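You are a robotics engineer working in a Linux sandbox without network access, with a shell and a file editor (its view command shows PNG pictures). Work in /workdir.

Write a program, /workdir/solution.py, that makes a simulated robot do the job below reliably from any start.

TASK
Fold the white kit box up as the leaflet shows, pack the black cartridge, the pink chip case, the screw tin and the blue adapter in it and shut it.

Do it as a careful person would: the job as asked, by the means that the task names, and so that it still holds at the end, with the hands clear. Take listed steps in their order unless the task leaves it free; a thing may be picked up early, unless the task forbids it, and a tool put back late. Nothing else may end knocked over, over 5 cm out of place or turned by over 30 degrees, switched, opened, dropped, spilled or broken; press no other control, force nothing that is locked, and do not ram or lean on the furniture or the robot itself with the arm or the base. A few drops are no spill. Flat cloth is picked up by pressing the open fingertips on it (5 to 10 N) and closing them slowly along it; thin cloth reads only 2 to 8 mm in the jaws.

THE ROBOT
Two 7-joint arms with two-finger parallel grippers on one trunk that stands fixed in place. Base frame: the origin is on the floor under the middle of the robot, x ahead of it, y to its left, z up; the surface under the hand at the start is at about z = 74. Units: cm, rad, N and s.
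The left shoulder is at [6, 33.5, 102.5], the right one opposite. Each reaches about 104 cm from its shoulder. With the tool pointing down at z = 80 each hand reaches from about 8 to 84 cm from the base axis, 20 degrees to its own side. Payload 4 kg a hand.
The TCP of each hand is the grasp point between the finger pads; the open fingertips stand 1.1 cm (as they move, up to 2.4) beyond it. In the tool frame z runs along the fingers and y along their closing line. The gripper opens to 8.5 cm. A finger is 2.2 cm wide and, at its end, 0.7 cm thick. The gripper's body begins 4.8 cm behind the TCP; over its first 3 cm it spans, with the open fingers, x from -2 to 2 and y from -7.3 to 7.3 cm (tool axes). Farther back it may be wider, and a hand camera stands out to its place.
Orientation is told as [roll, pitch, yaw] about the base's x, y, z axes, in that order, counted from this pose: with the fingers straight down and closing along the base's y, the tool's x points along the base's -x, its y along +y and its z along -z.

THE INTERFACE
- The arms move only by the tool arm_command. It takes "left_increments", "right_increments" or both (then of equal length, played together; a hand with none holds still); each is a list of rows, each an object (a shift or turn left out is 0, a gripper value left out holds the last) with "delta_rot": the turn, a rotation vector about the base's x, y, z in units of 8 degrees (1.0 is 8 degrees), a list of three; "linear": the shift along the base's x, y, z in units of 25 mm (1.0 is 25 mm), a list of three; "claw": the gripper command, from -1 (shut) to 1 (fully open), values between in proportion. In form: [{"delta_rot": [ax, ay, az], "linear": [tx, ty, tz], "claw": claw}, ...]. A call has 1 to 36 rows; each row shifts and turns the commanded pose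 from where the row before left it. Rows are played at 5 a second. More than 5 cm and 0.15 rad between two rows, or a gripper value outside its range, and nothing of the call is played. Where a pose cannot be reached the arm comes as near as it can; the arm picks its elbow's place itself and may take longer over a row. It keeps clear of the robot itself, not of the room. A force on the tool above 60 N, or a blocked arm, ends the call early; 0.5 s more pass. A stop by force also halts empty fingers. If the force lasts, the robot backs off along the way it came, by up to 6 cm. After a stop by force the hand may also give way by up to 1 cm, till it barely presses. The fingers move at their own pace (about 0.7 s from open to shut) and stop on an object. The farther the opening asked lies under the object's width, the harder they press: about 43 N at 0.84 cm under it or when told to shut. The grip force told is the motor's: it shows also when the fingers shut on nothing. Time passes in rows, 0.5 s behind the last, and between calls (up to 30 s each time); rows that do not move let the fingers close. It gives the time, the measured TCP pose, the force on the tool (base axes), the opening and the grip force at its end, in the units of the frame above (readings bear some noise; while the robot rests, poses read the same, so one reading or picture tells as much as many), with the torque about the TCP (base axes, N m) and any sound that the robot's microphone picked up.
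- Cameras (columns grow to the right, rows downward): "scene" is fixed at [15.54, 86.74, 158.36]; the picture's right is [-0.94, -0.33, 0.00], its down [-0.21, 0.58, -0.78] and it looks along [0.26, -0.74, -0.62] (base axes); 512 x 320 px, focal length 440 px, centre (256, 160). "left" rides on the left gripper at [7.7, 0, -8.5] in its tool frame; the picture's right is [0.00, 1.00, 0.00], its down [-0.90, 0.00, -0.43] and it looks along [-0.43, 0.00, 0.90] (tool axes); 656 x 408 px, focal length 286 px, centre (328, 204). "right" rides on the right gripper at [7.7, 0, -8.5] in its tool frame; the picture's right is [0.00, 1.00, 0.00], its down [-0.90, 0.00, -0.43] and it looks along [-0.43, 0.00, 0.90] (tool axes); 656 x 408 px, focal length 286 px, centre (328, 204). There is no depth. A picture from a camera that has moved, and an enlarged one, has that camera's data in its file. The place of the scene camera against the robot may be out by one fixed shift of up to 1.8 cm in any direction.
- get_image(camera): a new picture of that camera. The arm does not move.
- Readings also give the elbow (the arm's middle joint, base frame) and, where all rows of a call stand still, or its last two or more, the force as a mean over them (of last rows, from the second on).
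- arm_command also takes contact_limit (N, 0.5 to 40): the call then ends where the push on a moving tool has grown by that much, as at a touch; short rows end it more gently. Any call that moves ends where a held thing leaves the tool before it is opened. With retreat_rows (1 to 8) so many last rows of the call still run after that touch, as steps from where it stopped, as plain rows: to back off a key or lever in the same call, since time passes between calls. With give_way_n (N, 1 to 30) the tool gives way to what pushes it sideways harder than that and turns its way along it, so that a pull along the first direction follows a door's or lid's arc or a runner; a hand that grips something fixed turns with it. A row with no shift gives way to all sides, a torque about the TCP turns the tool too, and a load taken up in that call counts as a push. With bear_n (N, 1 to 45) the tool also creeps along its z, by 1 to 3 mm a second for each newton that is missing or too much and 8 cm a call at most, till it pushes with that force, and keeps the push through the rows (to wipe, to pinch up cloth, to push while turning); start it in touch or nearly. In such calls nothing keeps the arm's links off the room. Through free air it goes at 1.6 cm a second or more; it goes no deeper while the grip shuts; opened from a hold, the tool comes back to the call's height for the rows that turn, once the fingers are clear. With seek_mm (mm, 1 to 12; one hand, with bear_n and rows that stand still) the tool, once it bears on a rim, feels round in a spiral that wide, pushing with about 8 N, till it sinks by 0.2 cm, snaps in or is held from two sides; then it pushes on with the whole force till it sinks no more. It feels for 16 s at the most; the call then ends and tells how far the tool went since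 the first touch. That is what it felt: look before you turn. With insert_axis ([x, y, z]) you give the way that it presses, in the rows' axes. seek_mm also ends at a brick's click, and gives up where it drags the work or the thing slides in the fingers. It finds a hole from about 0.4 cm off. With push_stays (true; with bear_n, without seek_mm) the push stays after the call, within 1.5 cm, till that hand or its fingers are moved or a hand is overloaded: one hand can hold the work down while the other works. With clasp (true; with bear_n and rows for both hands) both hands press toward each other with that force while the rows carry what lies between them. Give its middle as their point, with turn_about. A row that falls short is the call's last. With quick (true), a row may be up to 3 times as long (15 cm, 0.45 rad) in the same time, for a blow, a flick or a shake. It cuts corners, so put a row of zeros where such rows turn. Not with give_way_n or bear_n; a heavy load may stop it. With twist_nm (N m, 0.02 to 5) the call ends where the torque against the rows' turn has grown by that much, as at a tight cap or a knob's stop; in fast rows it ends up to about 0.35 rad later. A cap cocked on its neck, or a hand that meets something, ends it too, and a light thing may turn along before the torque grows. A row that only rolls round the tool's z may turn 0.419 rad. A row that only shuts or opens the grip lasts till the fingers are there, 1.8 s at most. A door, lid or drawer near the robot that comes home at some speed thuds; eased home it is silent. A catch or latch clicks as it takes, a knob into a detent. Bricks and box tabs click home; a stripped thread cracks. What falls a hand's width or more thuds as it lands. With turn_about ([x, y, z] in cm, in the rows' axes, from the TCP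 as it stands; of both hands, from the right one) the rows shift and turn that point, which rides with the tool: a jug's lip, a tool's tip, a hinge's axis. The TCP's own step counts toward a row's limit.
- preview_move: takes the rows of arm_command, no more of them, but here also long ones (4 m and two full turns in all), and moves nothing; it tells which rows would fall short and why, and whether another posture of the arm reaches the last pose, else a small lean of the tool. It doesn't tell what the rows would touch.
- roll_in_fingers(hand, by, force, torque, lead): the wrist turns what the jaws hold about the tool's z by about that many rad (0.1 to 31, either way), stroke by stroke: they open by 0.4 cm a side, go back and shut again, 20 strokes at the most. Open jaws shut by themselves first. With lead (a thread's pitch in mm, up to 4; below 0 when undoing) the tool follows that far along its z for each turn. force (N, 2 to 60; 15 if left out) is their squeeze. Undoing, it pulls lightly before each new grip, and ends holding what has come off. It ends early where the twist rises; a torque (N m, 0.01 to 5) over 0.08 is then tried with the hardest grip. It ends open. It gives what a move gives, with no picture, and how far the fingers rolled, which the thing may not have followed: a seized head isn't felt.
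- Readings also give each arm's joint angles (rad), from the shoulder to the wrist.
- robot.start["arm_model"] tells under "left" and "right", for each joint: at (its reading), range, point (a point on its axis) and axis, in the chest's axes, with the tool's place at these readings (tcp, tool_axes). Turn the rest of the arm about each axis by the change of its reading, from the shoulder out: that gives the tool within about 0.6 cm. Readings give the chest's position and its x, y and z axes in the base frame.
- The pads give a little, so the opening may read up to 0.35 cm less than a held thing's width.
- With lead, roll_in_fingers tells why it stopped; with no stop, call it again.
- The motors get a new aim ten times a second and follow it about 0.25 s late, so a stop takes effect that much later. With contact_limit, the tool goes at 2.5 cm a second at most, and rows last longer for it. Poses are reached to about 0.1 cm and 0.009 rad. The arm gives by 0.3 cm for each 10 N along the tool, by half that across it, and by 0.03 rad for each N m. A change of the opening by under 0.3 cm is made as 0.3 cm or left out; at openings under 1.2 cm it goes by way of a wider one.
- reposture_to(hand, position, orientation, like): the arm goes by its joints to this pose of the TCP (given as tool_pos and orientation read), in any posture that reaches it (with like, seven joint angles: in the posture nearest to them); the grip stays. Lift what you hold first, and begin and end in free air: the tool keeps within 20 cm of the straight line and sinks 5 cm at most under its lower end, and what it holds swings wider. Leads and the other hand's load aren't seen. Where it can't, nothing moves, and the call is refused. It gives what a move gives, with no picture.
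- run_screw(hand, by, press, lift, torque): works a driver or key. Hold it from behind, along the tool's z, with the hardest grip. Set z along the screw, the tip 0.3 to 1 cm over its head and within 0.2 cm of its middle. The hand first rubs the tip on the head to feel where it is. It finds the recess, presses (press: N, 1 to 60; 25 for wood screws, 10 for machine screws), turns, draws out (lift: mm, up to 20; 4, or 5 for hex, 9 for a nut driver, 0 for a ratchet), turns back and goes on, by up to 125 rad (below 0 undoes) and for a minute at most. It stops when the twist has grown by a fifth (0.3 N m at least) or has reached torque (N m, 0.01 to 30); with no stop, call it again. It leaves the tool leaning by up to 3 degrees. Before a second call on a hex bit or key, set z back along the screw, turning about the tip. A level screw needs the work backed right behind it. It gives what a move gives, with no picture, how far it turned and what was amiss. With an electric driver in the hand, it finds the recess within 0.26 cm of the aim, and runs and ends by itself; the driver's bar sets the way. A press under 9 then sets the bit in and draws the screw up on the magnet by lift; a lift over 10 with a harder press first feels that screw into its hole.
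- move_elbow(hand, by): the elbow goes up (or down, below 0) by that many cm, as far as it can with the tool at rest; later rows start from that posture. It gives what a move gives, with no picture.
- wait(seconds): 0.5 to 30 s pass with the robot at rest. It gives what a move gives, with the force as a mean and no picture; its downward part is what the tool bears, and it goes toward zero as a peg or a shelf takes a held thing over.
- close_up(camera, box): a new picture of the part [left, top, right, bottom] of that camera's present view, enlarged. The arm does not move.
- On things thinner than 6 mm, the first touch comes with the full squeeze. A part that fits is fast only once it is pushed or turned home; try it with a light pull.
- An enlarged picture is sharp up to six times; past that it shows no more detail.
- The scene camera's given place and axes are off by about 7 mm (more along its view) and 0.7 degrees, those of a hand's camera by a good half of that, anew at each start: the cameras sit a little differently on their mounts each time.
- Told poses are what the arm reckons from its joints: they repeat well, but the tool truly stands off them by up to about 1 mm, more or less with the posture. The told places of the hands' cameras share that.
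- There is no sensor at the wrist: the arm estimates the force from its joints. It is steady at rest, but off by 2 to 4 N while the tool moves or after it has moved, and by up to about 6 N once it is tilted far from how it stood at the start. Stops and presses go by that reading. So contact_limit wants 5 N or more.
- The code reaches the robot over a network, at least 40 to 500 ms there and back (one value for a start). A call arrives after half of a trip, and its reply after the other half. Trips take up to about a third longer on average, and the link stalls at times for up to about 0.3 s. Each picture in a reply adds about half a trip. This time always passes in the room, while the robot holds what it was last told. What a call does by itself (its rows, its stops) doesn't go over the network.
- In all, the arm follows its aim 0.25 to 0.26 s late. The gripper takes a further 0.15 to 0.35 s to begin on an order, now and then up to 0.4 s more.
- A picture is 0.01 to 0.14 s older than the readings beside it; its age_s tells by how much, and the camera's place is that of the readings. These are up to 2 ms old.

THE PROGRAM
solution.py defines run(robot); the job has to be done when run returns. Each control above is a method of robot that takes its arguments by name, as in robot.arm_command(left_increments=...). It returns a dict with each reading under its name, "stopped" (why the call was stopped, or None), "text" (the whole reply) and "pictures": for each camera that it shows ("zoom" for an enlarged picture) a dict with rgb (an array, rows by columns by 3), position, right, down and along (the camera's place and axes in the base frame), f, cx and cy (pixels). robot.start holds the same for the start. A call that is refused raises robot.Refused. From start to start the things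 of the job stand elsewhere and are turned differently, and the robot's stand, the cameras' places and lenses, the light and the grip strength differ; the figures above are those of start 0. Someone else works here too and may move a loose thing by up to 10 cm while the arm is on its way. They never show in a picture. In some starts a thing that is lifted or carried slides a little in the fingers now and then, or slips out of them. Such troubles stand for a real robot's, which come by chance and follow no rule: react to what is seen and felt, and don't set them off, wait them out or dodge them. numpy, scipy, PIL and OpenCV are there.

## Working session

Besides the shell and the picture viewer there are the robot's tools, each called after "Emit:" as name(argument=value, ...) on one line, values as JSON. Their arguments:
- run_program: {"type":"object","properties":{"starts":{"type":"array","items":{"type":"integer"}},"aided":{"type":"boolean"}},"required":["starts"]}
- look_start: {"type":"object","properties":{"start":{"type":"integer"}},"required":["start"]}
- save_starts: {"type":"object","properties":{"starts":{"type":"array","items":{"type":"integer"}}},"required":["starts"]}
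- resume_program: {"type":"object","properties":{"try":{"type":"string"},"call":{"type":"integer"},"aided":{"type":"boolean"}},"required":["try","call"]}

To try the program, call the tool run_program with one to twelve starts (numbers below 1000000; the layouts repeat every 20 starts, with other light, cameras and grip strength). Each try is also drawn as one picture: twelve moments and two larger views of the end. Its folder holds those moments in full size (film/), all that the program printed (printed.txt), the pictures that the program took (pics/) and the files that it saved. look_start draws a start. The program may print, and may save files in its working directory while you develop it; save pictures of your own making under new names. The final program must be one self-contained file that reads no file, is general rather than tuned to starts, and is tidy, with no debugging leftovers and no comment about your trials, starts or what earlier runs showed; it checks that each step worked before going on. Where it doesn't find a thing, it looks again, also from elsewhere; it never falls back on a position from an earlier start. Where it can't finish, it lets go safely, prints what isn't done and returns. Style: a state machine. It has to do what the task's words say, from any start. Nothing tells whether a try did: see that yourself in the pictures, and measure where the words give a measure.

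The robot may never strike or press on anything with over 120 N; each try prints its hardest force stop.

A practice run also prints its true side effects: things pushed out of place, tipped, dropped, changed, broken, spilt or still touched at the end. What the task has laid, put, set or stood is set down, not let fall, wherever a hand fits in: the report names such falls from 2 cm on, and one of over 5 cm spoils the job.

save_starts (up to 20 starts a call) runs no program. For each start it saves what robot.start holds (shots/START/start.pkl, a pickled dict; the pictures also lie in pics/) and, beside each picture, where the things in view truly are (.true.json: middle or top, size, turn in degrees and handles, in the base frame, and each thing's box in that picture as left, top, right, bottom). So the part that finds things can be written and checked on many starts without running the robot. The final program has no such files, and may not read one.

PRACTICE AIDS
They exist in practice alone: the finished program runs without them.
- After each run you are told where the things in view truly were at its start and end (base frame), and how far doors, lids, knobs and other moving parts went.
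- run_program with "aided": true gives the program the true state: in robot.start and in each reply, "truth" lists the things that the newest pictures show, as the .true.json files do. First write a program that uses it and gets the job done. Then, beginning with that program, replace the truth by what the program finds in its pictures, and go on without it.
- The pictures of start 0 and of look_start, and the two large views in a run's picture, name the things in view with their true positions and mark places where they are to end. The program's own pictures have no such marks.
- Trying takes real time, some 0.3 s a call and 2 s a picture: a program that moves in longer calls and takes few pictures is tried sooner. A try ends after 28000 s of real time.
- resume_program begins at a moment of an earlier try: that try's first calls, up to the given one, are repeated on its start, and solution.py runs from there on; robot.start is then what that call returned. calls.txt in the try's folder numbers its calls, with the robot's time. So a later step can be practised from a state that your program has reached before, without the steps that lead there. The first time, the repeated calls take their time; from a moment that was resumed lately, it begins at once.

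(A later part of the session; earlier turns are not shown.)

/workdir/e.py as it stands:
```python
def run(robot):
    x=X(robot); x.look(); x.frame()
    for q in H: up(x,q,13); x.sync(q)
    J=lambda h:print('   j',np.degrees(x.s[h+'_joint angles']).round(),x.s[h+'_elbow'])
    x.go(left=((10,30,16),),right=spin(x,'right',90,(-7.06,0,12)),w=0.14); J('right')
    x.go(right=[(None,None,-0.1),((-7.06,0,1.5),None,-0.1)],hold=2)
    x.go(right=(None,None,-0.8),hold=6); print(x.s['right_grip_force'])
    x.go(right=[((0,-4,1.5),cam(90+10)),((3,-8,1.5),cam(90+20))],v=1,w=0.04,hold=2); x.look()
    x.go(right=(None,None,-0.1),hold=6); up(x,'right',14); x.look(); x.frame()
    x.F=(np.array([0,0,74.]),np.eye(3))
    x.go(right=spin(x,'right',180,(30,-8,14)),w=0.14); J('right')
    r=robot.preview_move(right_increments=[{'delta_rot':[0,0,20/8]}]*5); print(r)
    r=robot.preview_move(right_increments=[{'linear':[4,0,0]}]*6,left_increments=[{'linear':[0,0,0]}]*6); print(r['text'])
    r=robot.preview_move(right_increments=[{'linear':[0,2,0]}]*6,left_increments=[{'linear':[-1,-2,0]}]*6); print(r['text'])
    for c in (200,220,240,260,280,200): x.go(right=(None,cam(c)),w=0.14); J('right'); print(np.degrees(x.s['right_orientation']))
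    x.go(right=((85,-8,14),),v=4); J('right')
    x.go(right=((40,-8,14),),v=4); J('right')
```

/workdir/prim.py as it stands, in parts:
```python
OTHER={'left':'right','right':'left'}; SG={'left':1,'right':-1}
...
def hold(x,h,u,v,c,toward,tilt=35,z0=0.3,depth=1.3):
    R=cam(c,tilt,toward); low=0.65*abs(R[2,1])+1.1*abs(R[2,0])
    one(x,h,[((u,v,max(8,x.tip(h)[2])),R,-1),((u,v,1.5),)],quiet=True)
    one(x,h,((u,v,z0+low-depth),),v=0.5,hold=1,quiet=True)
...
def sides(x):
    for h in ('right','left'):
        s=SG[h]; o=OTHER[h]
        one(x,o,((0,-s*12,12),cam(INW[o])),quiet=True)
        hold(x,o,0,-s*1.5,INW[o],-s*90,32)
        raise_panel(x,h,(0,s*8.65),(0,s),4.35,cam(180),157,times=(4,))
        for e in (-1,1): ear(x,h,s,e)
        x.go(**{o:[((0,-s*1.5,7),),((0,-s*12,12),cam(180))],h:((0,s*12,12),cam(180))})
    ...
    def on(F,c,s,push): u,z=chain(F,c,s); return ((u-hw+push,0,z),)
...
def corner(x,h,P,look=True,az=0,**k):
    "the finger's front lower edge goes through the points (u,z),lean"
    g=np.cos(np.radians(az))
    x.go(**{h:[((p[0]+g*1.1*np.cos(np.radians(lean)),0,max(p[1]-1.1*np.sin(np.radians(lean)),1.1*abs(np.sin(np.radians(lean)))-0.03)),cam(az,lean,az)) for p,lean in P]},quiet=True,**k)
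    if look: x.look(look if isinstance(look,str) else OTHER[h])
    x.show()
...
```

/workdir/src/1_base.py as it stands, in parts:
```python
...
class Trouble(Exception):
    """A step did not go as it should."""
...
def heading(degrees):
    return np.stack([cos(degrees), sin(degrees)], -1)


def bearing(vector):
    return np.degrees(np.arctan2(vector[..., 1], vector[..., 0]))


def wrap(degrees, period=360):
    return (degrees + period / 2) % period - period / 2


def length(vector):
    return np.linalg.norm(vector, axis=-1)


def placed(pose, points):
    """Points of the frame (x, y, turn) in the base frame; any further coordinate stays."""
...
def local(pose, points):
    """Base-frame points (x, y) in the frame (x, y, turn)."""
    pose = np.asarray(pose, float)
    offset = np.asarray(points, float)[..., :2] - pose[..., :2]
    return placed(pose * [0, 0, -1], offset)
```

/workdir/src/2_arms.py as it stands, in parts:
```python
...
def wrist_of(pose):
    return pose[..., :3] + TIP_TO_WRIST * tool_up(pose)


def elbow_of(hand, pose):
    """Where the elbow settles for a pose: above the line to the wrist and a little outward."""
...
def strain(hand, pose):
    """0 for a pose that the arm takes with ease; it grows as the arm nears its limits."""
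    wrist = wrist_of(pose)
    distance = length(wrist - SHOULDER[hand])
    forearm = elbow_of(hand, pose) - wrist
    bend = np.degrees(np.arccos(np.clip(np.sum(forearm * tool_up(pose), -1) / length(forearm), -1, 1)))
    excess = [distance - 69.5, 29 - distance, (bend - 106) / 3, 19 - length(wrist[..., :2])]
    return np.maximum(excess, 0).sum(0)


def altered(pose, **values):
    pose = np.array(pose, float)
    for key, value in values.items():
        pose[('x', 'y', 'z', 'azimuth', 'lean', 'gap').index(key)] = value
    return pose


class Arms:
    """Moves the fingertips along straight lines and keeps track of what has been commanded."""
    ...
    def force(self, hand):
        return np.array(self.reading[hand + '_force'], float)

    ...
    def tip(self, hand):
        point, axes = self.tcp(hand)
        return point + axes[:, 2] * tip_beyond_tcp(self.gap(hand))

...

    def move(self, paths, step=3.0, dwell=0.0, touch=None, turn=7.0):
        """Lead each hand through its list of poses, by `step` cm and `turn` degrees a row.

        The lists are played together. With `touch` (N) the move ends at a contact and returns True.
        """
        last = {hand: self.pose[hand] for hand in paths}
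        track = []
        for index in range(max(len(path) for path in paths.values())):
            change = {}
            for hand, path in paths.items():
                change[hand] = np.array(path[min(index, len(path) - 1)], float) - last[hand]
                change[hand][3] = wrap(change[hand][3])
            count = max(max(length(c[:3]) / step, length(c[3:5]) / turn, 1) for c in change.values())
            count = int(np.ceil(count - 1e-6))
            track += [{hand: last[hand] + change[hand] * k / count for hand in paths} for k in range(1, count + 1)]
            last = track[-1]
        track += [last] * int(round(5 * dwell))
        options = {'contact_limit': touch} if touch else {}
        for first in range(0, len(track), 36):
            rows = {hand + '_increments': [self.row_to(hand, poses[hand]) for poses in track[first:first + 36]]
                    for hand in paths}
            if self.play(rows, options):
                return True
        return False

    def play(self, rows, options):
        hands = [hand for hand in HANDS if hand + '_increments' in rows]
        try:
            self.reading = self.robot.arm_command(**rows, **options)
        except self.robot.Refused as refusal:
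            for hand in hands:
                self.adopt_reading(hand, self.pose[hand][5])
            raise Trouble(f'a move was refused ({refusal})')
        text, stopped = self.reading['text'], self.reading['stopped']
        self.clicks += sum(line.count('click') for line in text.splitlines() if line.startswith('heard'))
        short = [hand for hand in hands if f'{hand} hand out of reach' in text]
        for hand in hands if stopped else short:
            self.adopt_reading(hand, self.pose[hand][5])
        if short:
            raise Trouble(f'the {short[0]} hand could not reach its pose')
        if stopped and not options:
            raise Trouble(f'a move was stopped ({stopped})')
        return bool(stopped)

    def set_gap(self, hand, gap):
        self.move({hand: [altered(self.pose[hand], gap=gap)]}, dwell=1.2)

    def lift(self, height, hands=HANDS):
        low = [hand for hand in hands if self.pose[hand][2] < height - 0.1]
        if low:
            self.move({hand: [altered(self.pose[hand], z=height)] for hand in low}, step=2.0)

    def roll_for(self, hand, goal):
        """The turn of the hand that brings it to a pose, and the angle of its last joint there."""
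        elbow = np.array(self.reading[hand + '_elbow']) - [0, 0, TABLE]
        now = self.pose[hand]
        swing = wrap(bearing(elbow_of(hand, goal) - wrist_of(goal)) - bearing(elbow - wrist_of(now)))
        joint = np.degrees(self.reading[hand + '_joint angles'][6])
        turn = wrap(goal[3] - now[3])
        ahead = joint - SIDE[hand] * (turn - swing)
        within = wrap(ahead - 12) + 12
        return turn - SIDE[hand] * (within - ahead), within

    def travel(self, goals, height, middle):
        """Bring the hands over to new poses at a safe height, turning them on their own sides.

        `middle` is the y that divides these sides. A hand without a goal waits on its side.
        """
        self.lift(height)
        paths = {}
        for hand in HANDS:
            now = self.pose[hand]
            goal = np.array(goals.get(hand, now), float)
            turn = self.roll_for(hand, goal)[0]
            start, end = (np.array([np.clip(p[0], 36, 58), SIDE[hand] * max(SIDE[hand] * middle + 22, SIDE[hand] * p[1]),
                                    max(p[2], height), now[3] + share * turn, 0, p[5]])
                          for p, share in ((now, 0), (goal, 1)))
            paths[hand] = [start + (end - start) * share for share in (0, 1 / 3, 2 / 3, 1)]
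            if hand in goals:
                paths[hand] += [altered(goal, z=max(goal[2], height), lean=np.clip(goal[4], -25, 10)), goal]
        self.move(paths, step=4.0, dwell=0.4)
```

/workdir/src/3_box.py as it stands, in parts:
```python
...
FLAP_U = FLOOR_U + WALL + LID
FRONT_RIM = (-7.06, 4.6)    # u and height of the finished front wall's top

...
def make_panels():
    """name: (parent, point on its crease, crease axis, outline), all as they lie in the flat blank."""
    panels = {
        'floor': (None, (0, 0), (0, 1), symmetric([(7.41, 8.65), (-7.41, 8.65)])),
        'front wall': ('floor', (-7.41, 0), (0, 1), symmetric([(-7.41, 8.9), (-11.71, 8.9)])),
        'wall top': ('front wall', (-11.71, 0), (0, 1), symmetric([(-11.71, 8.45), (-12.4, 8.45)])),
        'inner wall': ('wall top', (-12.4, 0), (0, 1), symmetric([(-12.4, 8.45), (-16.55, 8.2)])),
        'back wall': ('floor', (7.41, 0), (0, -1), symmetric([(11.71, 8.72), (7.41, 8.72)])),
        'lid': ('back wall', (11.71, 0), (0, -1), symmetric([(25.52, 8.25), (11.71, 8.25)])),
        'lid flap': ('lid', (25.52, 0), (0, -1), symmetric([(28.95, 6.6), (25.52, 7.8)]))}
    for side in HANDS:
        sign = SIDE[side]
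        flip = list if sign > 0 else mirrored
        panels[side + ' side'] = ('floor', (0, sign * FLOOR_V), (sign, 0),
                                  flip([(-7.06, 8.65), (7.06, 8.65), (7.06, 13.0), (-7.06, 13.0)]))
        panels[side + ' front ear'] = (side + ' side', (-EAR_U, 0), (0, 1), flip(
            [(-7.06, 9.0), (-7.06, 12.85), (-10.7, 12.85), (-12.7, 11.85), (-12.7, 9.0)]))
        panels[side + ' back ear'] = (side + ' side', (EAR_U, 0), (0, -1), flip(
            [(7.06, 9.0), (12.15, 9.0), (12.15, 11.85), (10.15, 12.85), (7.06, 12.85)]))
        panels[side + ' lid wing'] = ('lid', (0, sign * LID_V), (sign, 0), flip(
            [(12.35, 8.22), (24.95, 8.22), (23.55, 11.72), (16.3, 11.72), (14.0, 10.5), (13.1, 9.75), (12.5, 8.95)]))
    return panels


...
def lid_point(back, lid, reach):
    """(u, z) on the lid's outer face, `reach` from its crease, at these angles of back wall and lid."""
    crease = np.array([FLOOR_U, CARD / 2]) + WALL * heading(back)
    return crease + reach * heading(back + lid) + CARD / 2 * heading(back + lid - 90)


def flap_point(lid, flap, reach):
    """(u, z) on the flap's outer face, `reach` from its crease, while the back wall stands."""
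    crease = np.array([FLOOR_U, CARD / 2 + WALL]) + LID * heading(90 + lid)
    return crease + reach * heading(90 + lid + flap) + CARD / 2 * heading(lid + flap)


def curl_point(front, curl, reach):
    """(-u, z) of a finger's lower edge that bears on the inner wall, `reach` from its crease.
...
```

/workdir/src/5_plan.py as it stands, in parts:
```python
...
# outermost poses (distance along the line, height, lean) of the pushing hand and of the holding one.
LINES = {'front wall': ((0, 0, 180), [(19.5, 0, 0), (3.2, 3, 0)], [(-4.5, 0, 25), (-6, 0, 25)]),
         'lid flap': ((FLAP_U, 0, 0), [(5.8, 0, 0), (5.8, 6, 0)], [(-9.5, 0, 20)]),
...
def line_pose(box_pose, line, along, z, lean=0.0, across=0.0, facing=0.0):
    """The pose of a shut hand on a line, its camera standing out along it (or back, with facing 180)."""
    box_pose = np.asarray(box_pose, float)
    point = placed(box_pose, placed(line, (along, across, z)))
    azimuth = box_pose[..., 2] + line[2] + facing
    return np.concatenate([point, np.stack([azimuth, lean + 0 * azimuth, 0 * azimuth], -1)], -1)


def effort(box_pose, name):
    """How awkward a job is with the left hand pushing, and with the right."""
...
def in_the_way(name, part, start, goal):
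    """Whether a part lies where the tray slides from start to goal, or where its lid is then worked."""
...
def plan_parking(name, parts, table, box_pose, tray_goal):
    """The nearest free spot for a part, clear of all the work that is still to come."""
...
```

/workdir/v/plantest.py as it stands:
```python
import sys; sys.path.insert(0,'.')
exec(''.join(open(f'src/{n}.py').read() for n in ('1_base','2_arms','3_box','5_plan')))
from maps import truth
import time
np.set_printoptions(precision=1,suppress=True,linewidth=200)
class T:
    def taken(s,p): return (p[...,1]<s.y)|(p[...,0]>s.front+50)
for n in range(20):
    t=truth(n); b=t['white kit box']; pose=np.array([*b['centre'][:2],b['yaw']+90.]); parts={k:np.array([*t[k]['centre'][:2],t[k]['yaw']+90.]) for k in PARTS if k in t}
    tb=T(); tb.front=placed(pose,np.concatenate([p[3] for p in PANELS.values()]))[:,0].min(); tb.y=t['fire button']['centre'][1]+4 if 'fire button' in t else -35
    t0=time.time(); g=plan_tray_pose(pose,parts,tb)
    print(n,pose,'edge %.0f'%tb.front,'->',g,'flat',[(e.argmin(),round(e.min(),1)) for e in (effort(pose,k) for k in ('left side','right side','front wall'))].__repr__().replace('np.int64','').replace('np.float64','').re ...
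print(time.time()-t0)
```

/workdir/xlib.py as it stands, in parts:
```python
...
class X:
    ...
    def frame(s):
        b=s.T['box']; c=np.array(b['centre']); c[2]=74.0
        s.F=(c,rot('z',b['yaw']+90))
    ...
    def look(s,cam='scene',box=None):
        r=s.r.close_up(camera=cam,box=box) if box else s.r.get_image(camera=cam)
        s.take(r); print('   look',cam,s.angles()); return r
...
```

```bash
cd /workdir && python3 - <<'E'
import re
s=open('src/2_arms.py').read()
s=s.replace("""    excess = [distance - 69.5, 29 - distance, (bend - 106) / 3, 19 - length(wrist[..., :2])]
    return np.maximum(excess, 0).sum(0)
""","""    excess = [distance - 69.5, 27.5 - distance, (bend - 106) / 3, 15 - length(wrist[..., :2])]
    return np.maximum(excess, 0).sum(0)


def roll_room(hand, pose):
    \"\"\"How far the hand is from the end of its roll, where its camera points at the elbow.\"\"\"
    return np.abs(wrap(pose[..., 3] - bearing(elbow_of(hand, pose) - wrist_of(pose))))
""")
s=s.replace("""    def move(self, paths, step=3.0, dwell=0.0, touch=None, turn=7.0):""","""    def move(self, paths, step=3.0, dwell=0.0, touch=None, turn=7.0, exact=True):""")
s=s.replace("""        The lists are played together. With `touch` (N) the move ends at a contact and returns True.
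""","""        The lists are played together. With `touch` (N) the move ends at a contact and returns True.
        Unless it has to be `exact`, a hand may fall short of a pose.
""")
s=s.replace("if self.play(rows, options):","if self.play(rows, options, exact):").replace("def play(self, rows, options):","def play(self, rows, options, exact):")
s=s.replace("        if short:\n","        if short and exact:\n")
s=s[:s.index("    def lift(self")]+'''    def lift(self, height, hands=HANDS):
        low = [hand for hand in hands if self.pose[hand][2] < height - 0.1]
        if low:
            self.move({hand: [altered(self.pose[hand], z=height)] for hand in low}, step=2.0, exact=False)

    def roll_to(self, hand, goal):
        """The turn that brings the hand to a pose without passing the end of its last joint."""
        elbow = np.array(self.reading[hand + '_elbow']) - [0, 0, TABLE]
        now = self.pose[hand]
        swing = wrap(bearing(elbow_of(hand, goal) - wrist_of(goal)) - bearing(elbow - wrist_of(now)))
        joint = np.degrees(self.reading[hand + '_joint angles'][6])
        turn = wrap(goal[3] - now[3])
        ahead = joint - SIDE[hand] * (turn - swing)
        return turn - SIDE[hand] * (wrap(ahead - 12) + 12 - ahead)

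    def travel(self, goals, height, middle):
        """Bring the hands over to new poses at a safe height, turning them on their own sides.

        `middle` is the y that divides these sides. A hand without a goal waits on its side.
        """
        self.lift(height)
        paths = {}
        for hand in HANDS:
            now, side = self.pose[hand], SIDE[hand]
            goal = np.array(goals.get(hand, now), float)
            aside = side * middle + 22 if hand in goals else max(side * middle, side * goals[OTHER[hand]][1]) + 30
            turn = self.roll_to(hand, goal)
            start, end = (np.array([np.clip(pose[0], 36, 56), side * max(aside, side * pose[1]), max(pose[2], height),
                                    now[3] + share * turn, 0, goal[5]]) for pose, share in ((now, 0), (goal, 1)))
            if hand in goals and abs(turn) < 20 and length(goal[:2] - now[:2]) < 8:
                paths[hand] = [goal]
            else:
                paths[hand] = [start + (end - start) * share for share in (0, 1 / 3, 2 / 3, 1)]
                paths[hand] += [goal] * (hand in goals)
        self.move(paths, step=4.0, dwell=0.4, exact=False)
        if any(length(self.tip(hand) - goals[hand][:3]) > 1 for hand in goals):
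            self.move({hand: [goals[hand]] for hand in goals}, dwell=0.4)

'''
open('src/2_arms.py','w').write(s)
s=open('src/5_plan.py').read()
s=s.replace("[(-4.5, 0, 25), (-6, 0, 25)]","[(-4.5, 0, 20), (-6.2, 0, 20)]")
open('src/5_plan.py','w').write(s)
E
python3 v/plantest.py
```

```text
0 [ 43.8  -5.9 -10. ] edge 26 -> [ 38.8  -3.9 -15. ] flat [0, -0.1, 1, -0.1, 0, -0.0] lid [-0.1 -0.1 -0.  -0. ] []
1 [ 48.1   2.3 -35. ] edge 30 -> [ 42.1  -1.7 -30. ] flat [0, -0.0, 1, -0.0, 0, -0.0] lid [-0.  -0.  -0.  -0.1] ['screw tin']
2 [40.   1.7 20. ] edge 22 -> [42.  -8.3 70. ] flat [0, -0.1, 1, -0.1, 1, -0.0] lid [-0.  -0.  -0.1 -0.1] []
3 [46.3 -1.2  7. ] edge 29 -> [40.3  0.8 22. ] flat [0, -0.1, 1, -0.1, 1, -0.0] lid [-0. -0. -0. -0.] ['pink chip case']
4 [44.4  4.5  2. ] edge 28 -> [39.4  4.5 17. ] flat [0, -0.1, 1, -0.1, 1, -0.0] lid [-0.1 -0.1 -0.  -0. ] []
5 [42.6 -6.8 11. ] edge 25 -> [ 37.6  -0.8 -19. ] flat [0, -0.1, 1, -0.1, 1, -0.0] lid [-0.1 -0.1 -0.  -0. ] []
6 [ 41.1   6.1 106. ] edge 23 -> [ 41.1   6.1 101. ] flat [1, -0.0, 0, -0.0, 1, -0.1] lid [-0.  -0.  -0.1 -0.1] []
7 [53.7 -4.5  0. ] edge 37 -> [ 48.7 -18.5  50. ] flat [0, -0.1, 1, -0.1, 0, 2.0] lid [-0.   0.3  0.1  0.2] ['screw tin', 'blue adapter']
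8 [ 53.6  -8.6 -20. ] edge 35 -> [ 46.6  -0.6 -70. ] flat [0, -0.1, 1, -0.1, 0, -0.0] lid [ 1.   1.  -0.1 -0.1] ['screw tin']
9 [ 37.9 -13.  -12. ] edge 20 -> [ 35.9  -9.  -32. ] flat [0, -0.1, 1, -0.1, 0, -0.0] lid [-0.  -0.  -0.  -0.1] []
10 [ 44.5  -4.  -36. ] edge 26 -> [ 41.5  -2.  -31. ] flat [0, -0.0, 1, -0.0, 0, -0.0] lid [-0. -0. -0. -0.] []
11 [41.9 -1.6  0. ] edge 25 -> [ 39.9  -1.6 -25. ] flat [0, -0.1, 1, -0.1, 0, -0.0] lid [-0. -0. -0. -0.] []
12 [45.1  3.5 99. ] edge 30 -> [45.1  3.5 99. ] flat [1, -0.0, 0, -0.0, 1, -0.1] lid [-0.  -0.  -0.1 -0.1] []
13 [49.2 -6.2 -9. ] edge 32 -> [ 43.2  -0.2 -29. ] flat [0, -0.1, 1, -0.1, 0, -0.0] lid [-0.  -0.  -0.   0.1] []
14 [51.9 -6.9 17. ] edge 34 -> [ 46.9 -14.9  57. ] flat [0, -0.1, 1, -0.1, 0, 2.2] lid [-0.  -0.  -0.  -0.1] []
15 [41.4 -2.5 25. ] edge 23 -> [ 36.4   1.5 -15. ] flat [0, -0.1, 1, -0.1, 1, -0.0] lid [-0.1 -0.1 -0.   0.6] []
16 [ 48.2  -5.9 -16. ] edge 30 -> [ 40.2  -5.9 -21. ] flat [0, -0.1, 1, -0.1, 0, -0.0] lid [-0. -0. -0. -0.] []
17 [44.6 -3.1 15. ] edge 26 -> [ 38.6  -3.1 -15. ] flat [0, -0.1, 1, -0.1, 1, -0.0] lid [-0.1 -0.1 -0.  -0. ] []
18 [ 49.4 -14.6  29. ] edge 31 -> [ 38.4 -14.6  -1. ] flat [0, -0.1, 1, -0.1, 1, 1.4] lid [-0.1 -0.1 -0.  -0. ] []
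19 [ 39.9 -13.1  -8. ] edge 22 -> [ 34.9 -13.1  -3. ] flat [0, -0.1, 1, -0.1, 0, -0.0] lid [-0.1 -0.1 -0.  -0. ] []
0.18297219276428223
```

```bash
cd /workdir && cat > src/6_stance.py <<'E'
# ------------------------------------------------------------------------------------- folding

HOVER = 12.0            # fingertips travel at this height while the lid is down
HIGH_HOVER = 22.0       # and at this one while it is up


def rim(size, angle):
    """(along, z) of a panel's outer face, `size` from its crease, at this angle."""
    return size * heading(angle) + CARD / 2 * heading(angle - 90) + [0, CARD / 2]


class Stance:
    """Both hands, shut, on a line across a crease: one pushes from outside, one holds the box.

    A hand is led by the lower edge of the face that it turns to the other hand, through points
    (distance along the line, height, lean, distance to the left of the line).
    """

    def __init__(self, arms, box, name):
        self.arms, self.box, self.line = arms, box, LINES[name][0]
        self.pusher = HANDS[effort(box.pose, name).argmin()]
        self.holder = OTHER[self.pusher]
        self.frame = box.pose.copy()
        self.shift = self.ground = 0.0      # what the pusher has felt of the true edge and table
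        self.hold = self.idle = None

    @property
    def outward(self):
        return np.r_[heading(self.frame[2] + self.line[2]), 0]

    def pose(self, hand, along, z, lean=0.0, across=0.0):
        sign = 1 if hand == self.pusher else -1
        z = max(z - FINGER * sin(lean), FINGER * abs(sin(lean)) - 0.03) + self.ground * (sign > 0)
        return line_pose(self.frame, self.line, along + self.shift + sign * FINGER * cos(lean), z, lean, across,
                         90 - 90 * sign)

    def lead(self, hand, points, step=0.6, dwell=0.0):
        self.arms.move({hand: [self.pose(hand, *point) for point in points]}, step, dwell)

    def push(self, points, counter=0.0, step=0.6, dwell=0.0):
        """Lead the pusher, while the holder bears `counter` cm against it to keep the box in place."""
        holds = [self.hold + np.r_[amount * self.outward, 0, 0, 0] for amount in np.broadcast_to(counter, len(points))]
        self.arms.move({self.pusher: [self.pose(self.pusher, *point) for point in points], self.holder: holds}, step, dwell)

    def lag(self):
        """How far the pusher is kept outside the place that it was sent to."""
        return (self.arms.tip(self.pusher) - self.arms.pose[self.pusher][:3]) @ self.outward

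    def load(self, hand):
        return self.arms.force(hand) - self.idle[hand]

    def approach(self, pusher_at, holder_at, height=HOVER):
        goals = {self.pusher: self.pose(self.pusher, pusher_at, height), self.holder: self.pose(self.holder, holder_at, height)}
        self.arms.travel(goals, height, np.mean([goal[1] for goal in goals.values()]))

    def descend(self, pusher_point, holder_point):
        """Come down to these points, in the box's frame as it has last been seen."""
        self.frame = self.box.pose.copy()
        paths = {hand: [self.pose(hand, *point)] for hand, point in ((self.pusher, pusher_point), (self.holder, holder_point))}
        self.arms.move({hand: [altered(path[0], z=path[0][2] + 4)] for hand, path in paths.items()}, step=2.0)
        if self.arms.move(paths, step=0.5, dwell=0.4, touch=14):
            raise Trouble('a hand met something on its way down')
        self.idle = {hand: self.arms.force(hand) for hand in HANDS}

    def bear_down(self, force, pusher_at=None):
        """Press the box onto the table with the holder; the pusher feels for the table meanwhile."""
        now = self.arms.pose[self.holder]
        touching = CARD + FINGER * sin(now[4])
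        self.hold = altered(now, z=touching - force / 19)
        paths = {self.holder: [self.hold]}
        if pusher_at is not None:
            paths[self.pusher] = [altered(self.pose(self.pusher, pusher_at, 0), z=-0.3)]
        self.arms.move(paths, step=0.5, dwell=0.6)
        felt = self.load(self.holder)[2]
        if felt < 0.4 * force:
            raise Trouble('the holding hand does not bear on the box')
        self.hold[2] = touching - force / 19 * np.clip(force / felt, 0.75, 1.5)
        if pusher_at is not None:
            self.ground = min(self.arms.tip(self.pusher)[2], 0.15)
            if self.arms.tip(self.pusher)[2] > 0.3:
                raise Trouble('the pushing hand stands on something')

    def feel_edge(self, edge):
        """Slide the pusher against the blank's edge and take over where it really is."""
        self.push([(edge + 0.8, 0)])
        for depth in (0.7, 1.3):
            self.push([(edge - depth, 0)], 0.4, step=0.4, dwell=0.4)
            if self.lag() > 0.35:
                self.shift += self.lag() - depth
                return
        raise Trouble('the edge of the blank is not where it was seen')

    def lift_edge(self, crease, size, angle, depth, dwell):
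        """Press against the edge of a flat panel and take it up by friction."""
        for pressed in (depth, depth + 0.3, depth + 0.6):
            self.push([(crease + size + 0.3, 0), (crease + size - pressed, 0)], [0, 0.55 * pressed], step=0.4, dwell=0.2)
            self.push([rim(size, a) + [crease - pressed, -0.05] for a in np.linspace(0, angle, 9)[1:]], 0.5 * pressed,
                      step=0.5, dwell=dwell)
            carried = self.lag() > 0.3
            self.push([rim(size, 0.8 * angle) + [crease + 0.2, 0], rim(size, 0.4 * angle) + [crease + 1.1, 0],
                       (crease + size + 1.1, 0)], step=0.7)
            if carried:
                return
        raise Trouble('the edge slips off the finger')

    def fold(self, size, angle, over, dwell, depth):
        """Fold a panel up from its present angle, and so far over that it springs back to its place."""
        if angle < 12:
            self.feel_edge(size)
            self.lift_edge(0, size, 40, depth, 0.8)
            angle = 16
        low = size * sin(16)
        angles = np.linspace(min(angle, 85), 90, 8)
        firm = np.interp(angles, [30, 70], [1.0, 0.4])
        start = rim(size, angles[0]) - [0, low]
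        self.push([start + [0.6, 0]] + [rim(size, a) - [f, low] for a, f in zip(angles, firm)], np.r_[0, firm / 2])
        self.push([rim(size - low, a) for a in np.linspace(100, over, 6)], dwell=dwell)
        self.push([rim(size - low, a) for a in np.linspace(over, 100, 4)] + [(2.8, size - 0.7), (2.8, 8)], step=1.2)

    def fold_ear(self, end, side_angle):
        """Swing in the ear at one end (1 or -1) of a standing side."""
        def behind(angle, height=1.45):
            reach, normal = np.interp(angle, [60, 130], [4.3, 3.7]), np.abs(heading(angle))
            clear = CARD / 2 + max(normal @ [FINGER, 0.65], normal @ [0.72, 1.25])
            along = 1.3 * cos(side_angle) - reach * sin(angle) + clear * cos(angle)
            return along - FINGER, height, 8, end * (EAR_U + reach * cos(angle) + clear * sin(angle))
        self.push([behind(-25, 8)], step=3.0)
        self.push([behind(-25, 2)], step=1.5)
        self.push([behind(a) for a in np.linspace(0, 145, 11)], step=0.8, dwell=2.4)
        self.push([behind(a) for a in np.linspace(145, 50, 4)] + [behind(50, 8)], step=1.5)

    def curl_front_wall(self):
        """Raise the front wall, with its inner half curled over ahead of it."""
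        size = WALL + WALL_TOP + INNER_WALL
        self.feel_edge(FLOOR_U + size)
        self.lift_edge(FLOOR_U, size, 24, 1.4, 1.6)
        self.push([(FLOOR_U + size, 0), (FLOOR_U + size - 0.8, 0)], [0, 0.5], step=0.4, dwell=0.2)
        # front wall's angle, curl, reach on the inner wall, depth of the push
        keys = [(0, 20, 2.0, 0.9), (0, 30, 2.4, 0.9), (0, 40, 2.6, 0.9), (0, 50, 2.6, 0.9), (2, 60, 2.6, 0.7),
                (4, 70, 2.6, 0.7), (8, 78, 2.6, 0.7), (15, 80, 2.6, 0.5), (25, 82, 2.6, 0.5), (35, 84, 2.6, 0.5),
                (45, 85, 2.6, 0.2), (55, 86, 2.6, 0.2), (65, 87, 2.6, 0.2), (75, 88, 2.6, 0.2)]
        for group in (keys[:4], keys[4:7], keys[7:10], keys[10:]):
            depth = group[0][3]
            self.push([np.array(curl_point(*key[:3])) - [depth, 0] for key in group], 0.7 * (depth - 0.2), dwell=0.2)

    def lock_front_wall(self):
        """Turn the inner wall down over the ears and draw it forward until its tabs snap in."""
        def draw(points, counter, step, dwell):
            self.push([(along - 2 * FINGER, z, -lean) for along, z, lean in points], -counter, step, dwell)
        draw([(7.2, 5.2, 0), (7.2, 4.3, 0)], 0, 0.5, 0.4)
        draw([(7.2, 4.45, 0), (4.7, 4.4, 0), (4.3, 3.2, 0), (4.4, 2.0, 0)], 0.1, 0.6, 0.2)
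        self.hold[2] -= 0.45
        draw([(4.9, 1.1, 0), (5.4, 0.7, 0)], 0.6, 0.5, 0.8)
        for point, counter in (((6.2, 0.65, 4), 0.9), ((7.0, 0.6, 8), 1.2), ((7.8, 0.7, 8), 1.5), ((8.3, 0.7, 8), 1.7),
                               ((8.8, 0.7, 8), 1.8)):
            draw([point], counter, 0.3, 0.6)
        self.hold[2] += 0.45
        draw([(5.5, 0.7, 8)], 0.3, 0.5, 0.2)
        draw([(5.0, 7.0, 0), (8.1, 5.5, 0)], 0.3, 1.0, 0.2)
        draw([(8.1, 3.8, 0)], 0.3, 0.3, 0.6)
        draw([(8.1, 8.0, 0)], 0.0, 1.0, 0.0)

    def brace(self):
        """Set the holder on the front wall's rim, so that the tray neither slides nor tips."""
        self.lead(self.holder, [(-6.85, 4.95, 30), (-6.35, 3.95, 30)], step=0.5, dwell=0.4)
        if self.load(self.holder)[2] < 8:
            raise Trouble('the bracing hand has missed the front wall')

    def release_brace(self):
        self.lead(self.holder, [(-7.25, 5.15, 30), (-8.5, 7.0, 25), (-10, HOVER, 10)], step=1.0)

    def raise_lid(self):
        """Lift the lid by its edge, then crease its own fold and the back wall's from behind."""
        def go(points, step=0.6, dwell=0.0):
            self.lead(self.pusher, [(*point, lean) for point, lean in points], step, dwell)

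        def edge(angle, lean, drop, depth=0.0):
            return lid_point(0.15 * angle, 0.85 * angle, LID + 0.15) - drop * heading(90 - lean) - [depth, 0], lean
        go([((FLAP_U + 3, 0), 0), ((FLAP_U - 0.3, 0), 0)], dwell=0.2)
        go([edge(angle, 0, 0.3, 0.5) for angle in (5, 10, 15, 20, 25)], 0.7)
        go([edge(35, 0, 0.4, 0.4), edge(45, 5, 0.6, 0.3)], 0.7)
        go([edge(52, 15, 1.5), edge(60, 28, 1.8)] + [(lid_point(8, lid, 12), 35) for lid in (62, 69)], 1.0, 0.2)
        go([(lid_point(back, 76 - back, reach), 35) for back, reach in ((6, 9), (4, 6), (2, 3), (1, 1.3))], 1.0, 0.2)
        go([(lid_point(back, lid, 1.3) - [0.3, 0], 35) for back, lid in ((10, 68), (20, 62), (30, 58), (42, 55), (55, 52))],
           dwell=1.6)
        go([(lid_point(35, 45, 1.3), 35), ((12.6, 3), 35), ((12.6, 1.3), 35)], 0.8)
        go([(lid_point(back, 0, -0.8) - [0.5, 0], lean) for back, lean in ((30, 35), (45, 35), (60, 30), (75, 20), (90, 10))],
           dwell=3.0)
        go([(lid_point(70, 0, -0.8), 20), (lid_point(50, 0, -0.8), 35), ((16, 4), 35), ((19, 12), 20)], 1.0)

    def bring_lid_over(self, back, lid):
        """Push the lid over next to its crease until the back wall stands, and bear on that corner."""
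        def go(points, step=0.6, dwell=0.0):
            self.lead(self.pusher, [(*point, lean) for point, lean in points], step, dwell)
        go([(lid_point(back, lid, 1) + [2, 0.3], 35), (lid_point(back, lid + 6, 1), 35)], 0.8)
        keys = ((55, 48, 0.3, 35), (62, 48, 0.3, 32), (70, 48, 0.3, 30), (80, 52, 0.4, 30), (90, 52, 0.4, 30))
        go([(lid_point(b, max(l, lid), 1) - [depth, 0], lean) for b, l, depth, lean in keys if b > back], dwell=0.4)
        go([(lid_point(90, 60, 1) - [0.7, 1.0], 30)], 0.4, 0.4)

    def tuck_flap(self):
        """With the holder, bend the flap in behind the front wall and press the lid down."""
        def on_flap(lid, flap, depth, lean):
            return (*(flap_point(lid, flap, 1.7) + [depth, 0]), lean)
        first = on_flap(62, 53, 0, 20)
        self.lead(self.holder, [np.add(first, [-1, 2, 0]), first], 0.8, 0.2)
        self.lead(self.holder, [on_flap(63, 70, 0.1, 20), on_flap(66, 88, 0.1, 20)], 0.4, 0.2)
        self.lead(self.holder, [on_flap(71, 102, 0.25, 15)], 0.4, 0.2)
        self.lead(self.holder, [on_flap(76, 102, 0.25, 10), on_flap(81, 98, 0.25, 10)], 0.4, 0.2)
        self.lead(self.holder, [(-7.5, 5.6, 10), (-7.5, 9, 10)])
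        self.lead(self.holder, [(-3.5, 9), (-3.5, 6), (-3.5, 4.2)], dwell=2.0)
        self.lead(self.pusher, [(7, 6.5, 30), (8, HOVER, 15)], 0.8, 0.4)
        self.lead(self.holder, [(-3.5, 7), (-6, HOVER)])


E
cat > src/7_job.py <<'E'
# ------------------------------------------------------------------------------------- the job

class Job:
    """The state machine. Each state does its step and names the next; `decide` goes by what is seen."""

    ATTEMPTS = {'move a part aside': 10, 'fold a side': 7, 'fold ears': 6, 'roll the front wall': 4, 'slide the box': 6,
                'fold a wing': 6, 'fold the flap': 4, 'raise the lid': 4, 'pack a part': 16, 'shut the lid': 4,
                'survey': 8, 'recover': 16}

    def __init__(self, robot):
        self.arms = Arms(robot)
        self.box = Box()
        self.eyes = Eyes(robot, self.arms, self.box)
        self.parts = self.eyes.parts
        self.subject = None         # the panel, side, part or goal that the present state works on
        self.tried = dict.fromkeys(self.ATTEMPTS, 0)
        self.states = {'survey': self.survey, 'decide': self.decide, 'recover': self.recover,
                       'move a part aside': self.move_aside, 'fold a side': self.fold_side, 'fold ears': self.fold_ears,
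                       'roll the front wall': self.roll_front_wall, 'slide the box': self.slide_box,
                       'fold a wing': self.fold_wing, 'fold the flap': self.fold_flap, 'raise the lid': self.raise_lid,
                       'pack a part': self.pack, 'shut the lid': self.shut}

    def run(self):
        state = 'survey'
        while state != 'done':
            if state in self.tried:
                self.tried[state] += 1
                if self.tried[state] > self.ATTEMPTS[state]:
                    return self.give_up(state)
            try:
                state = self.states[state]()
            except Trouble as trouble:
                print(f'{state}: {trouble}')
                state = 'survey' if state == 'recover' else 'recover'
        self.arms.lift(HIGH_HOVER)
        print('The box is folded, packed and shut.')

    # ---- what is seen, and what follows from it

    @property
    def height(self):
        return HIGH_HOVER if self.box.lid_height() > HOVER - 3 else HOVER

    def packed(self, name):
        return name in self.parts and np.all(np.abs(local(self.box.pose, self.parts[name])) < [6.5, 8])

    def loose_parts(self):
        return {name: part for name, part in self.parts.items() if not self.packed(name)}

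    def survey(self):
        self.arms.lift(HIGH_HOVER)
        self.eyes.survey()
        return 'decide'

    def recover(self):
        self.let_go()
        self.arms.lift(self.height)
        self.eyes.look(PANELS)
        return 'decide'

    def next_step(self):
        """The first step of the leaflet that is still to be done, and its subject."""
        angle, box = self.box.angle, self.box
        if not box.front_locked():
            for side in HANDS:
                if angle[side + ' side'] < 72:
                    return 'fold a side', side
            for side in HANDS[::-1]:
                if min(angle[side + ' front ear'], angle[side + ' back ear']) < 68:
                    return 'fold ears', side
            return 'roll the front wall', None
        if angle['back wall'] + angle['lid'] < 30:
            for side in HANDS:
                if angle[side + ' lid wing'] < 84:
                    return 'fold a wing', side
            if angle['lid flap'] < 44:
                return 'fold the flap', None
        if angle['back wall'] < 38:
            return 'raise the lid', None
        for name in PARTS:
            if not self.packed(name):
                return 'pack a part', name
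        return 'done' if box.is_shut() else 'shut the lid', None

    def decide(self):
        """Choose the next step, but first make room for it and bring the box within reach."""
        state, self.subject = self.next_step()
        if state == 'done':
            return state
        lines = {'fold a side': [f'{self.subject} side'], 'fold ears': [f'{self.subject} side'],
                 'roll the front wall': ['front wall'], 'pack a part': ['lid'], 'shut the lid': ['lid'],
                 'raise the lid': ['lid']}.get(state, LID_LINES)
        goal = self.box.pose
        if state not in ('fold a side', 'fold ears'):
            goal = plan_box_pose(self.box, lines, self.loose_parts(), self.eyes.table)
        area = work_area(self.box, state, self.subject)
        for name, part in self.loose_parts().items():
            if in_the_way(name, part, self.box, goal, area):
                self.subject = name, goal
                return 'move a part aside'
        if goal is not self.box.pose:
            self.subject = goal
            return 'slide the box'
        return state

    def confirm(self, pose, shift=1.5):
        """Look whether the box still lies where it was taken to be."""
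        self.eyes.look()
        if length(self.box.pose[:2] - pose[:2]) > shift or abs(wrap(self.box.pose[2] - pose[2])) > 4 * shift:
            raise Trouble('the box is no longer where it was')

    # ---- folding

    def take_stance(self, name, pusher_at, holder_at, lean, force, pusher_z=0.0):
        stance = Stance(self.arms, self.box, name)
        stance.approach(pusher_at, holder_at)
        self.confirm(stance.frame)
        stance.descend((pusher_at, max(pusher_z, 1.0)), (holder_at, 1.8, lean))
        stance.bear_down(force, None if pusher_z else pusher_at)
        self.confirm(stance.frame, 0.8)
        return stance

    def leave(self, **expected):
        """Lift both hands and look at the creases that have been worked on."""
        self.arms.lift(HOVER)
        self.box.angle.update({name.replace('_', ' '): angle for name, angle in expected.items()})
        self.eyes.look([name.replace('_', ' ') for name in expected])
        return 'decide'

    def fold_side(self):
        name = self.subject + ' side'
        stance = self.take_stance(name, SIDE_HEIGHT + 1, -8.2, 25, 28)
        stance.fold(SIDE_HEIGHT, self.box.angle[name], over=157, dwell=4.0, depth=1.5)
        return self.leave(**{name: 82})

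    def fold_ears(self):
        side = self.subject
        stance = self.take_stance(side + ' side', 3.0, -8.2, 25, 22, pusher_z=6.0)
        for end, ear in ((SIDE[side], ' front ear'), (-SIDE[side], ' back ear')):
            if self.box.angle[side + ear] < 68:
                stance.fold_ear(end, self.box.angle[side + ' side'])
        return self.leave(**{side + ' side': 80, side + ' front ear': 82, side + ' back ear': 82})

    def roll_front_wall(self):
        stance = self.take_stance('front wall', FLOOR_U + WALL + WALL_TOP + INNER_WALL + 1, -3.5, 20, 28)
        stance.curl_front_wall()
        stance.lock_front_wall()
        return self.leave(**LOCKED)

    def fold_wing(self):
        name = self.subject + ' lid wing'
        stance = self.take_stance(name, WING + 1, -8.5, 20, 24)
        stance.fold(WING, self.box.angle[name], over=172, dwell=3.0, depth=1.3)
        return self.leave(**{name: 94})

    def fold_flap(self):
        """The flap is creased only lightly: its spring against the front wall keeps the lid shut."""
        stance = self.take_stance('lid flap', FLAP + 1, -8.5, 20, 24)
        stance.fold(FLAP, self.box.angle['lid flap'], over=102, dwell=0.2, depth=1.3)
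        return self.leave(lid_flap=53)

    def raise_lid(self):
        stance = Stance(self.arms, self.box, 'lid')
        stance.approach(FLAP_U + 3.4, -6.85)
        self.confirm(stance.frame)
        stance.descend((FLAP_U + 3.4, 1.0), (-6.85, 6.1, 30))
        stance.brace()
        stance.raise_lid()
        stance.release_brace()
        return self.leave(back_wall=47, lid=36)

    def shut(self):
        stance = Stance(self.arms, self.box, 'lid')
        stance.approach(19, -8, HIGH_HOVER)
        self.confirm(stance.frame)
        stance.descend((17, 5, 35), (-6.85, 6.1, 30))
        stance.brace()
        self.confirm(stance.frame, 0.8)
        stance.bring_lid_over(self.box.angle['back wall'], self.box.angle['lid'])
        stance.release_brace()
        stance.tuck_flap()
        return self.leave(**SHUT)

    def slide_box(self):
        """Take the box by a standing wall and slide it over the table."""
        arms, start = self.arms, self.box.pose.copy()
        hand, path = plan_slide(self.box, self.subject)
        arms.travel({hand: altered(path[0], z=self.height)}, self.height, start[1])
        self.confirm(start, 0.8)
        if arms.move({hand: [path[0]]}, step=0.5, touch=10):
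            raise Trouble('the fingers met something on their way down')
        arms.set_gap(hand, self.box.grip_gap())
        arms.move({hand: [altered(pose, gap=self.box.grip_gap()) for pose in path]}, step=1.0, turn=2.5, dwell=0.4)
        arms.set_gap(hand, path[-1][5])
        arms.lift(self.height)
        self.box.pose = np.array(self.subject)
        self.eyes.look()
        return 'decide'

    # ---- the parts

    def pick(self, name, for_packing):
        """Go to a part, look at it once more from close by and take it. Returns the hand."""
        arms, height = self.arms, self.height
        if name not in self.parts:
            raise Trouble(f'the {name} is not in sight')
        hand, grip, width = plan_grip(name, self.parts, self.box, for_packing)
        arms.travel({hand: altered(grip, z=height)}, height, self.box.pose[1])
        for z in (height, 6.0):
            arms.move({hand: [altered(grip, z=z)]}, step=2.0, dwell=0.4)
            self.eyes.look(hands=[hand])
            if name not in self.parts:
                raise Trouble(f'the {name} is not in sight')
            seen = follow_part(grip, name, self.parts[name])
            if length(seen[:2] - grip[:2]) > 2 or abs(wrap(seen[3] - grip[3])) > 15:
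                raise Trouble(f'the {name} is no longer where it was')
            grip = seen
        if arms.move({hand: [altered(grip, z=3.5), grip]}, step=0.5, touch=10):
            raise Trouble(f'the fingers came down on something beside the {name}')
        arms.set_gap(hand, width - 0.9)
        self.check_hold(hand, name, width)
        return hand, width

    def check_hold(self, hand, name, width):
        if abs(self.arms.gap(hand) - (width - 0.15)) > 0.45:
            raise Trouble(f'the {name} is not in the fingers')

    def carry(self, hand, name, width, path):
        for pose in path:
            if self.arms.move({hand: [altered(pose, gap=self.arms.pose[hand][5])]}, step=2.0):
                break
            self.check_hold(hand, name, width)

    def set_down(self, hand, name, width, z):
        """Lower what is held until it bears, open the fingers a little and draw them out."""
        arms = self.arms
        arms.move({hand: [altered(arms.pose[hand], z=z - 0.2)]}, step=0.4, dwell=0.2, touch=8)
        arms.set_gap(hand, width + 0.8)
        self.parts[name] = np.r_[arms.pose[hand][:2], arms.pose[hand][3]]
        arms.move({hand: [altered(arms.pose[hand], z=6.5)]}, step=1.0)
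        arms.lift(HOVER, [hand])
        self.eyes.look(hands=[hand])

    def move_aside(self):
        name, goal = self.subject
        spot = plan_parking(name, self.parts, self.eyes.table, self.box, goal)
        hand, width = self.pick(name, False)
        grip = self.arms.pose[hand]
        lifted = grip[2] + carrying_height(name, self.parts, self.box, grip[:2], spot)
        self.carry(hand, name, width, [altered(grip, z=lifted), altered(grip, x=spot[0], y=spot[1], z=lifted)])
        self.set_down(hand, name, width, grip[2])
        return 'decide'

    def pack(self):
        name = self.subject
        hand, width = self.pick(name, True)
        arms, grip = self.arms, self.arms.pose[hand]
        self.carry(hand, name, width, [altered(grip, z=grip[2] + 1)])
        *way, gate = plan_way_in(name, self.parts, self.box, grip)
        self.carry(hand, name, width, way + [gate])
        turn = arms.roll_to(hand, altered(gate, azimuth=self.box.pose[2] + 180))
        self.carry(hand, name, width, [altered(gate, azimuth=gate[3] + share * turn) for share in (0.5, 1)])
        self.confirm(self.box.pose.copy(), 3)
        slot = placed(self.box.pose, plan_slot(name, self.parts, self.box))
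        over = altered(arms.pose[hand], z=grip[2] + FRONT_RIM[1] + 0.6)
        self.carry(hand, name, width, [over, altered(over, x=slot[0], y=slot[1], azimuth=self.box.pose[2] + 180)])
        self.set_down(hand, name, width, grip[2] + CARD)
        return 'decide'

    # ---- the end

    def let_go(self):
        """Set down whatever a hand holds, and open a hand that is shut on the box."""
        for hand in HANDS:
            pose = self.arms.pose[hand]
            if pose[5] > 0 and self.arms.reading[hand + '_grip_force'] > 10:
                if self.arms.gap(hand) > 2:
                    self.arms.move({hand: [altered(pose, z=0.3)]}, step=0.4, touch=8, exact=False)
                self.arms.set_gap(hand, self.arms.gap(hand) + 1.5)

    def give_up(self, state):
        try:
            self.let_go()
            self.arms.lift(HIGH_HOVER)
        except Trouble as trouble:
            print(f'The hands could not be drawn back: {trouble}')
        if self.box.pose is None:
            print('Not done: the box was not found, so nothing is folded, packed or shut.')
            return
        missing = [name for name in PARTS if not self.packed(name)]
        print(f"Not done: gave up at '{state}'. The next step would be to {self.next_step()[0]}; "
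              f"not packed: {', '.join(missing) or 'nothing'}; the lid is {'' if self.box.is_shut() else 'not '}shut.")


def run(robot):
    Job(robot).run()
E
```

```text
(no output)
```

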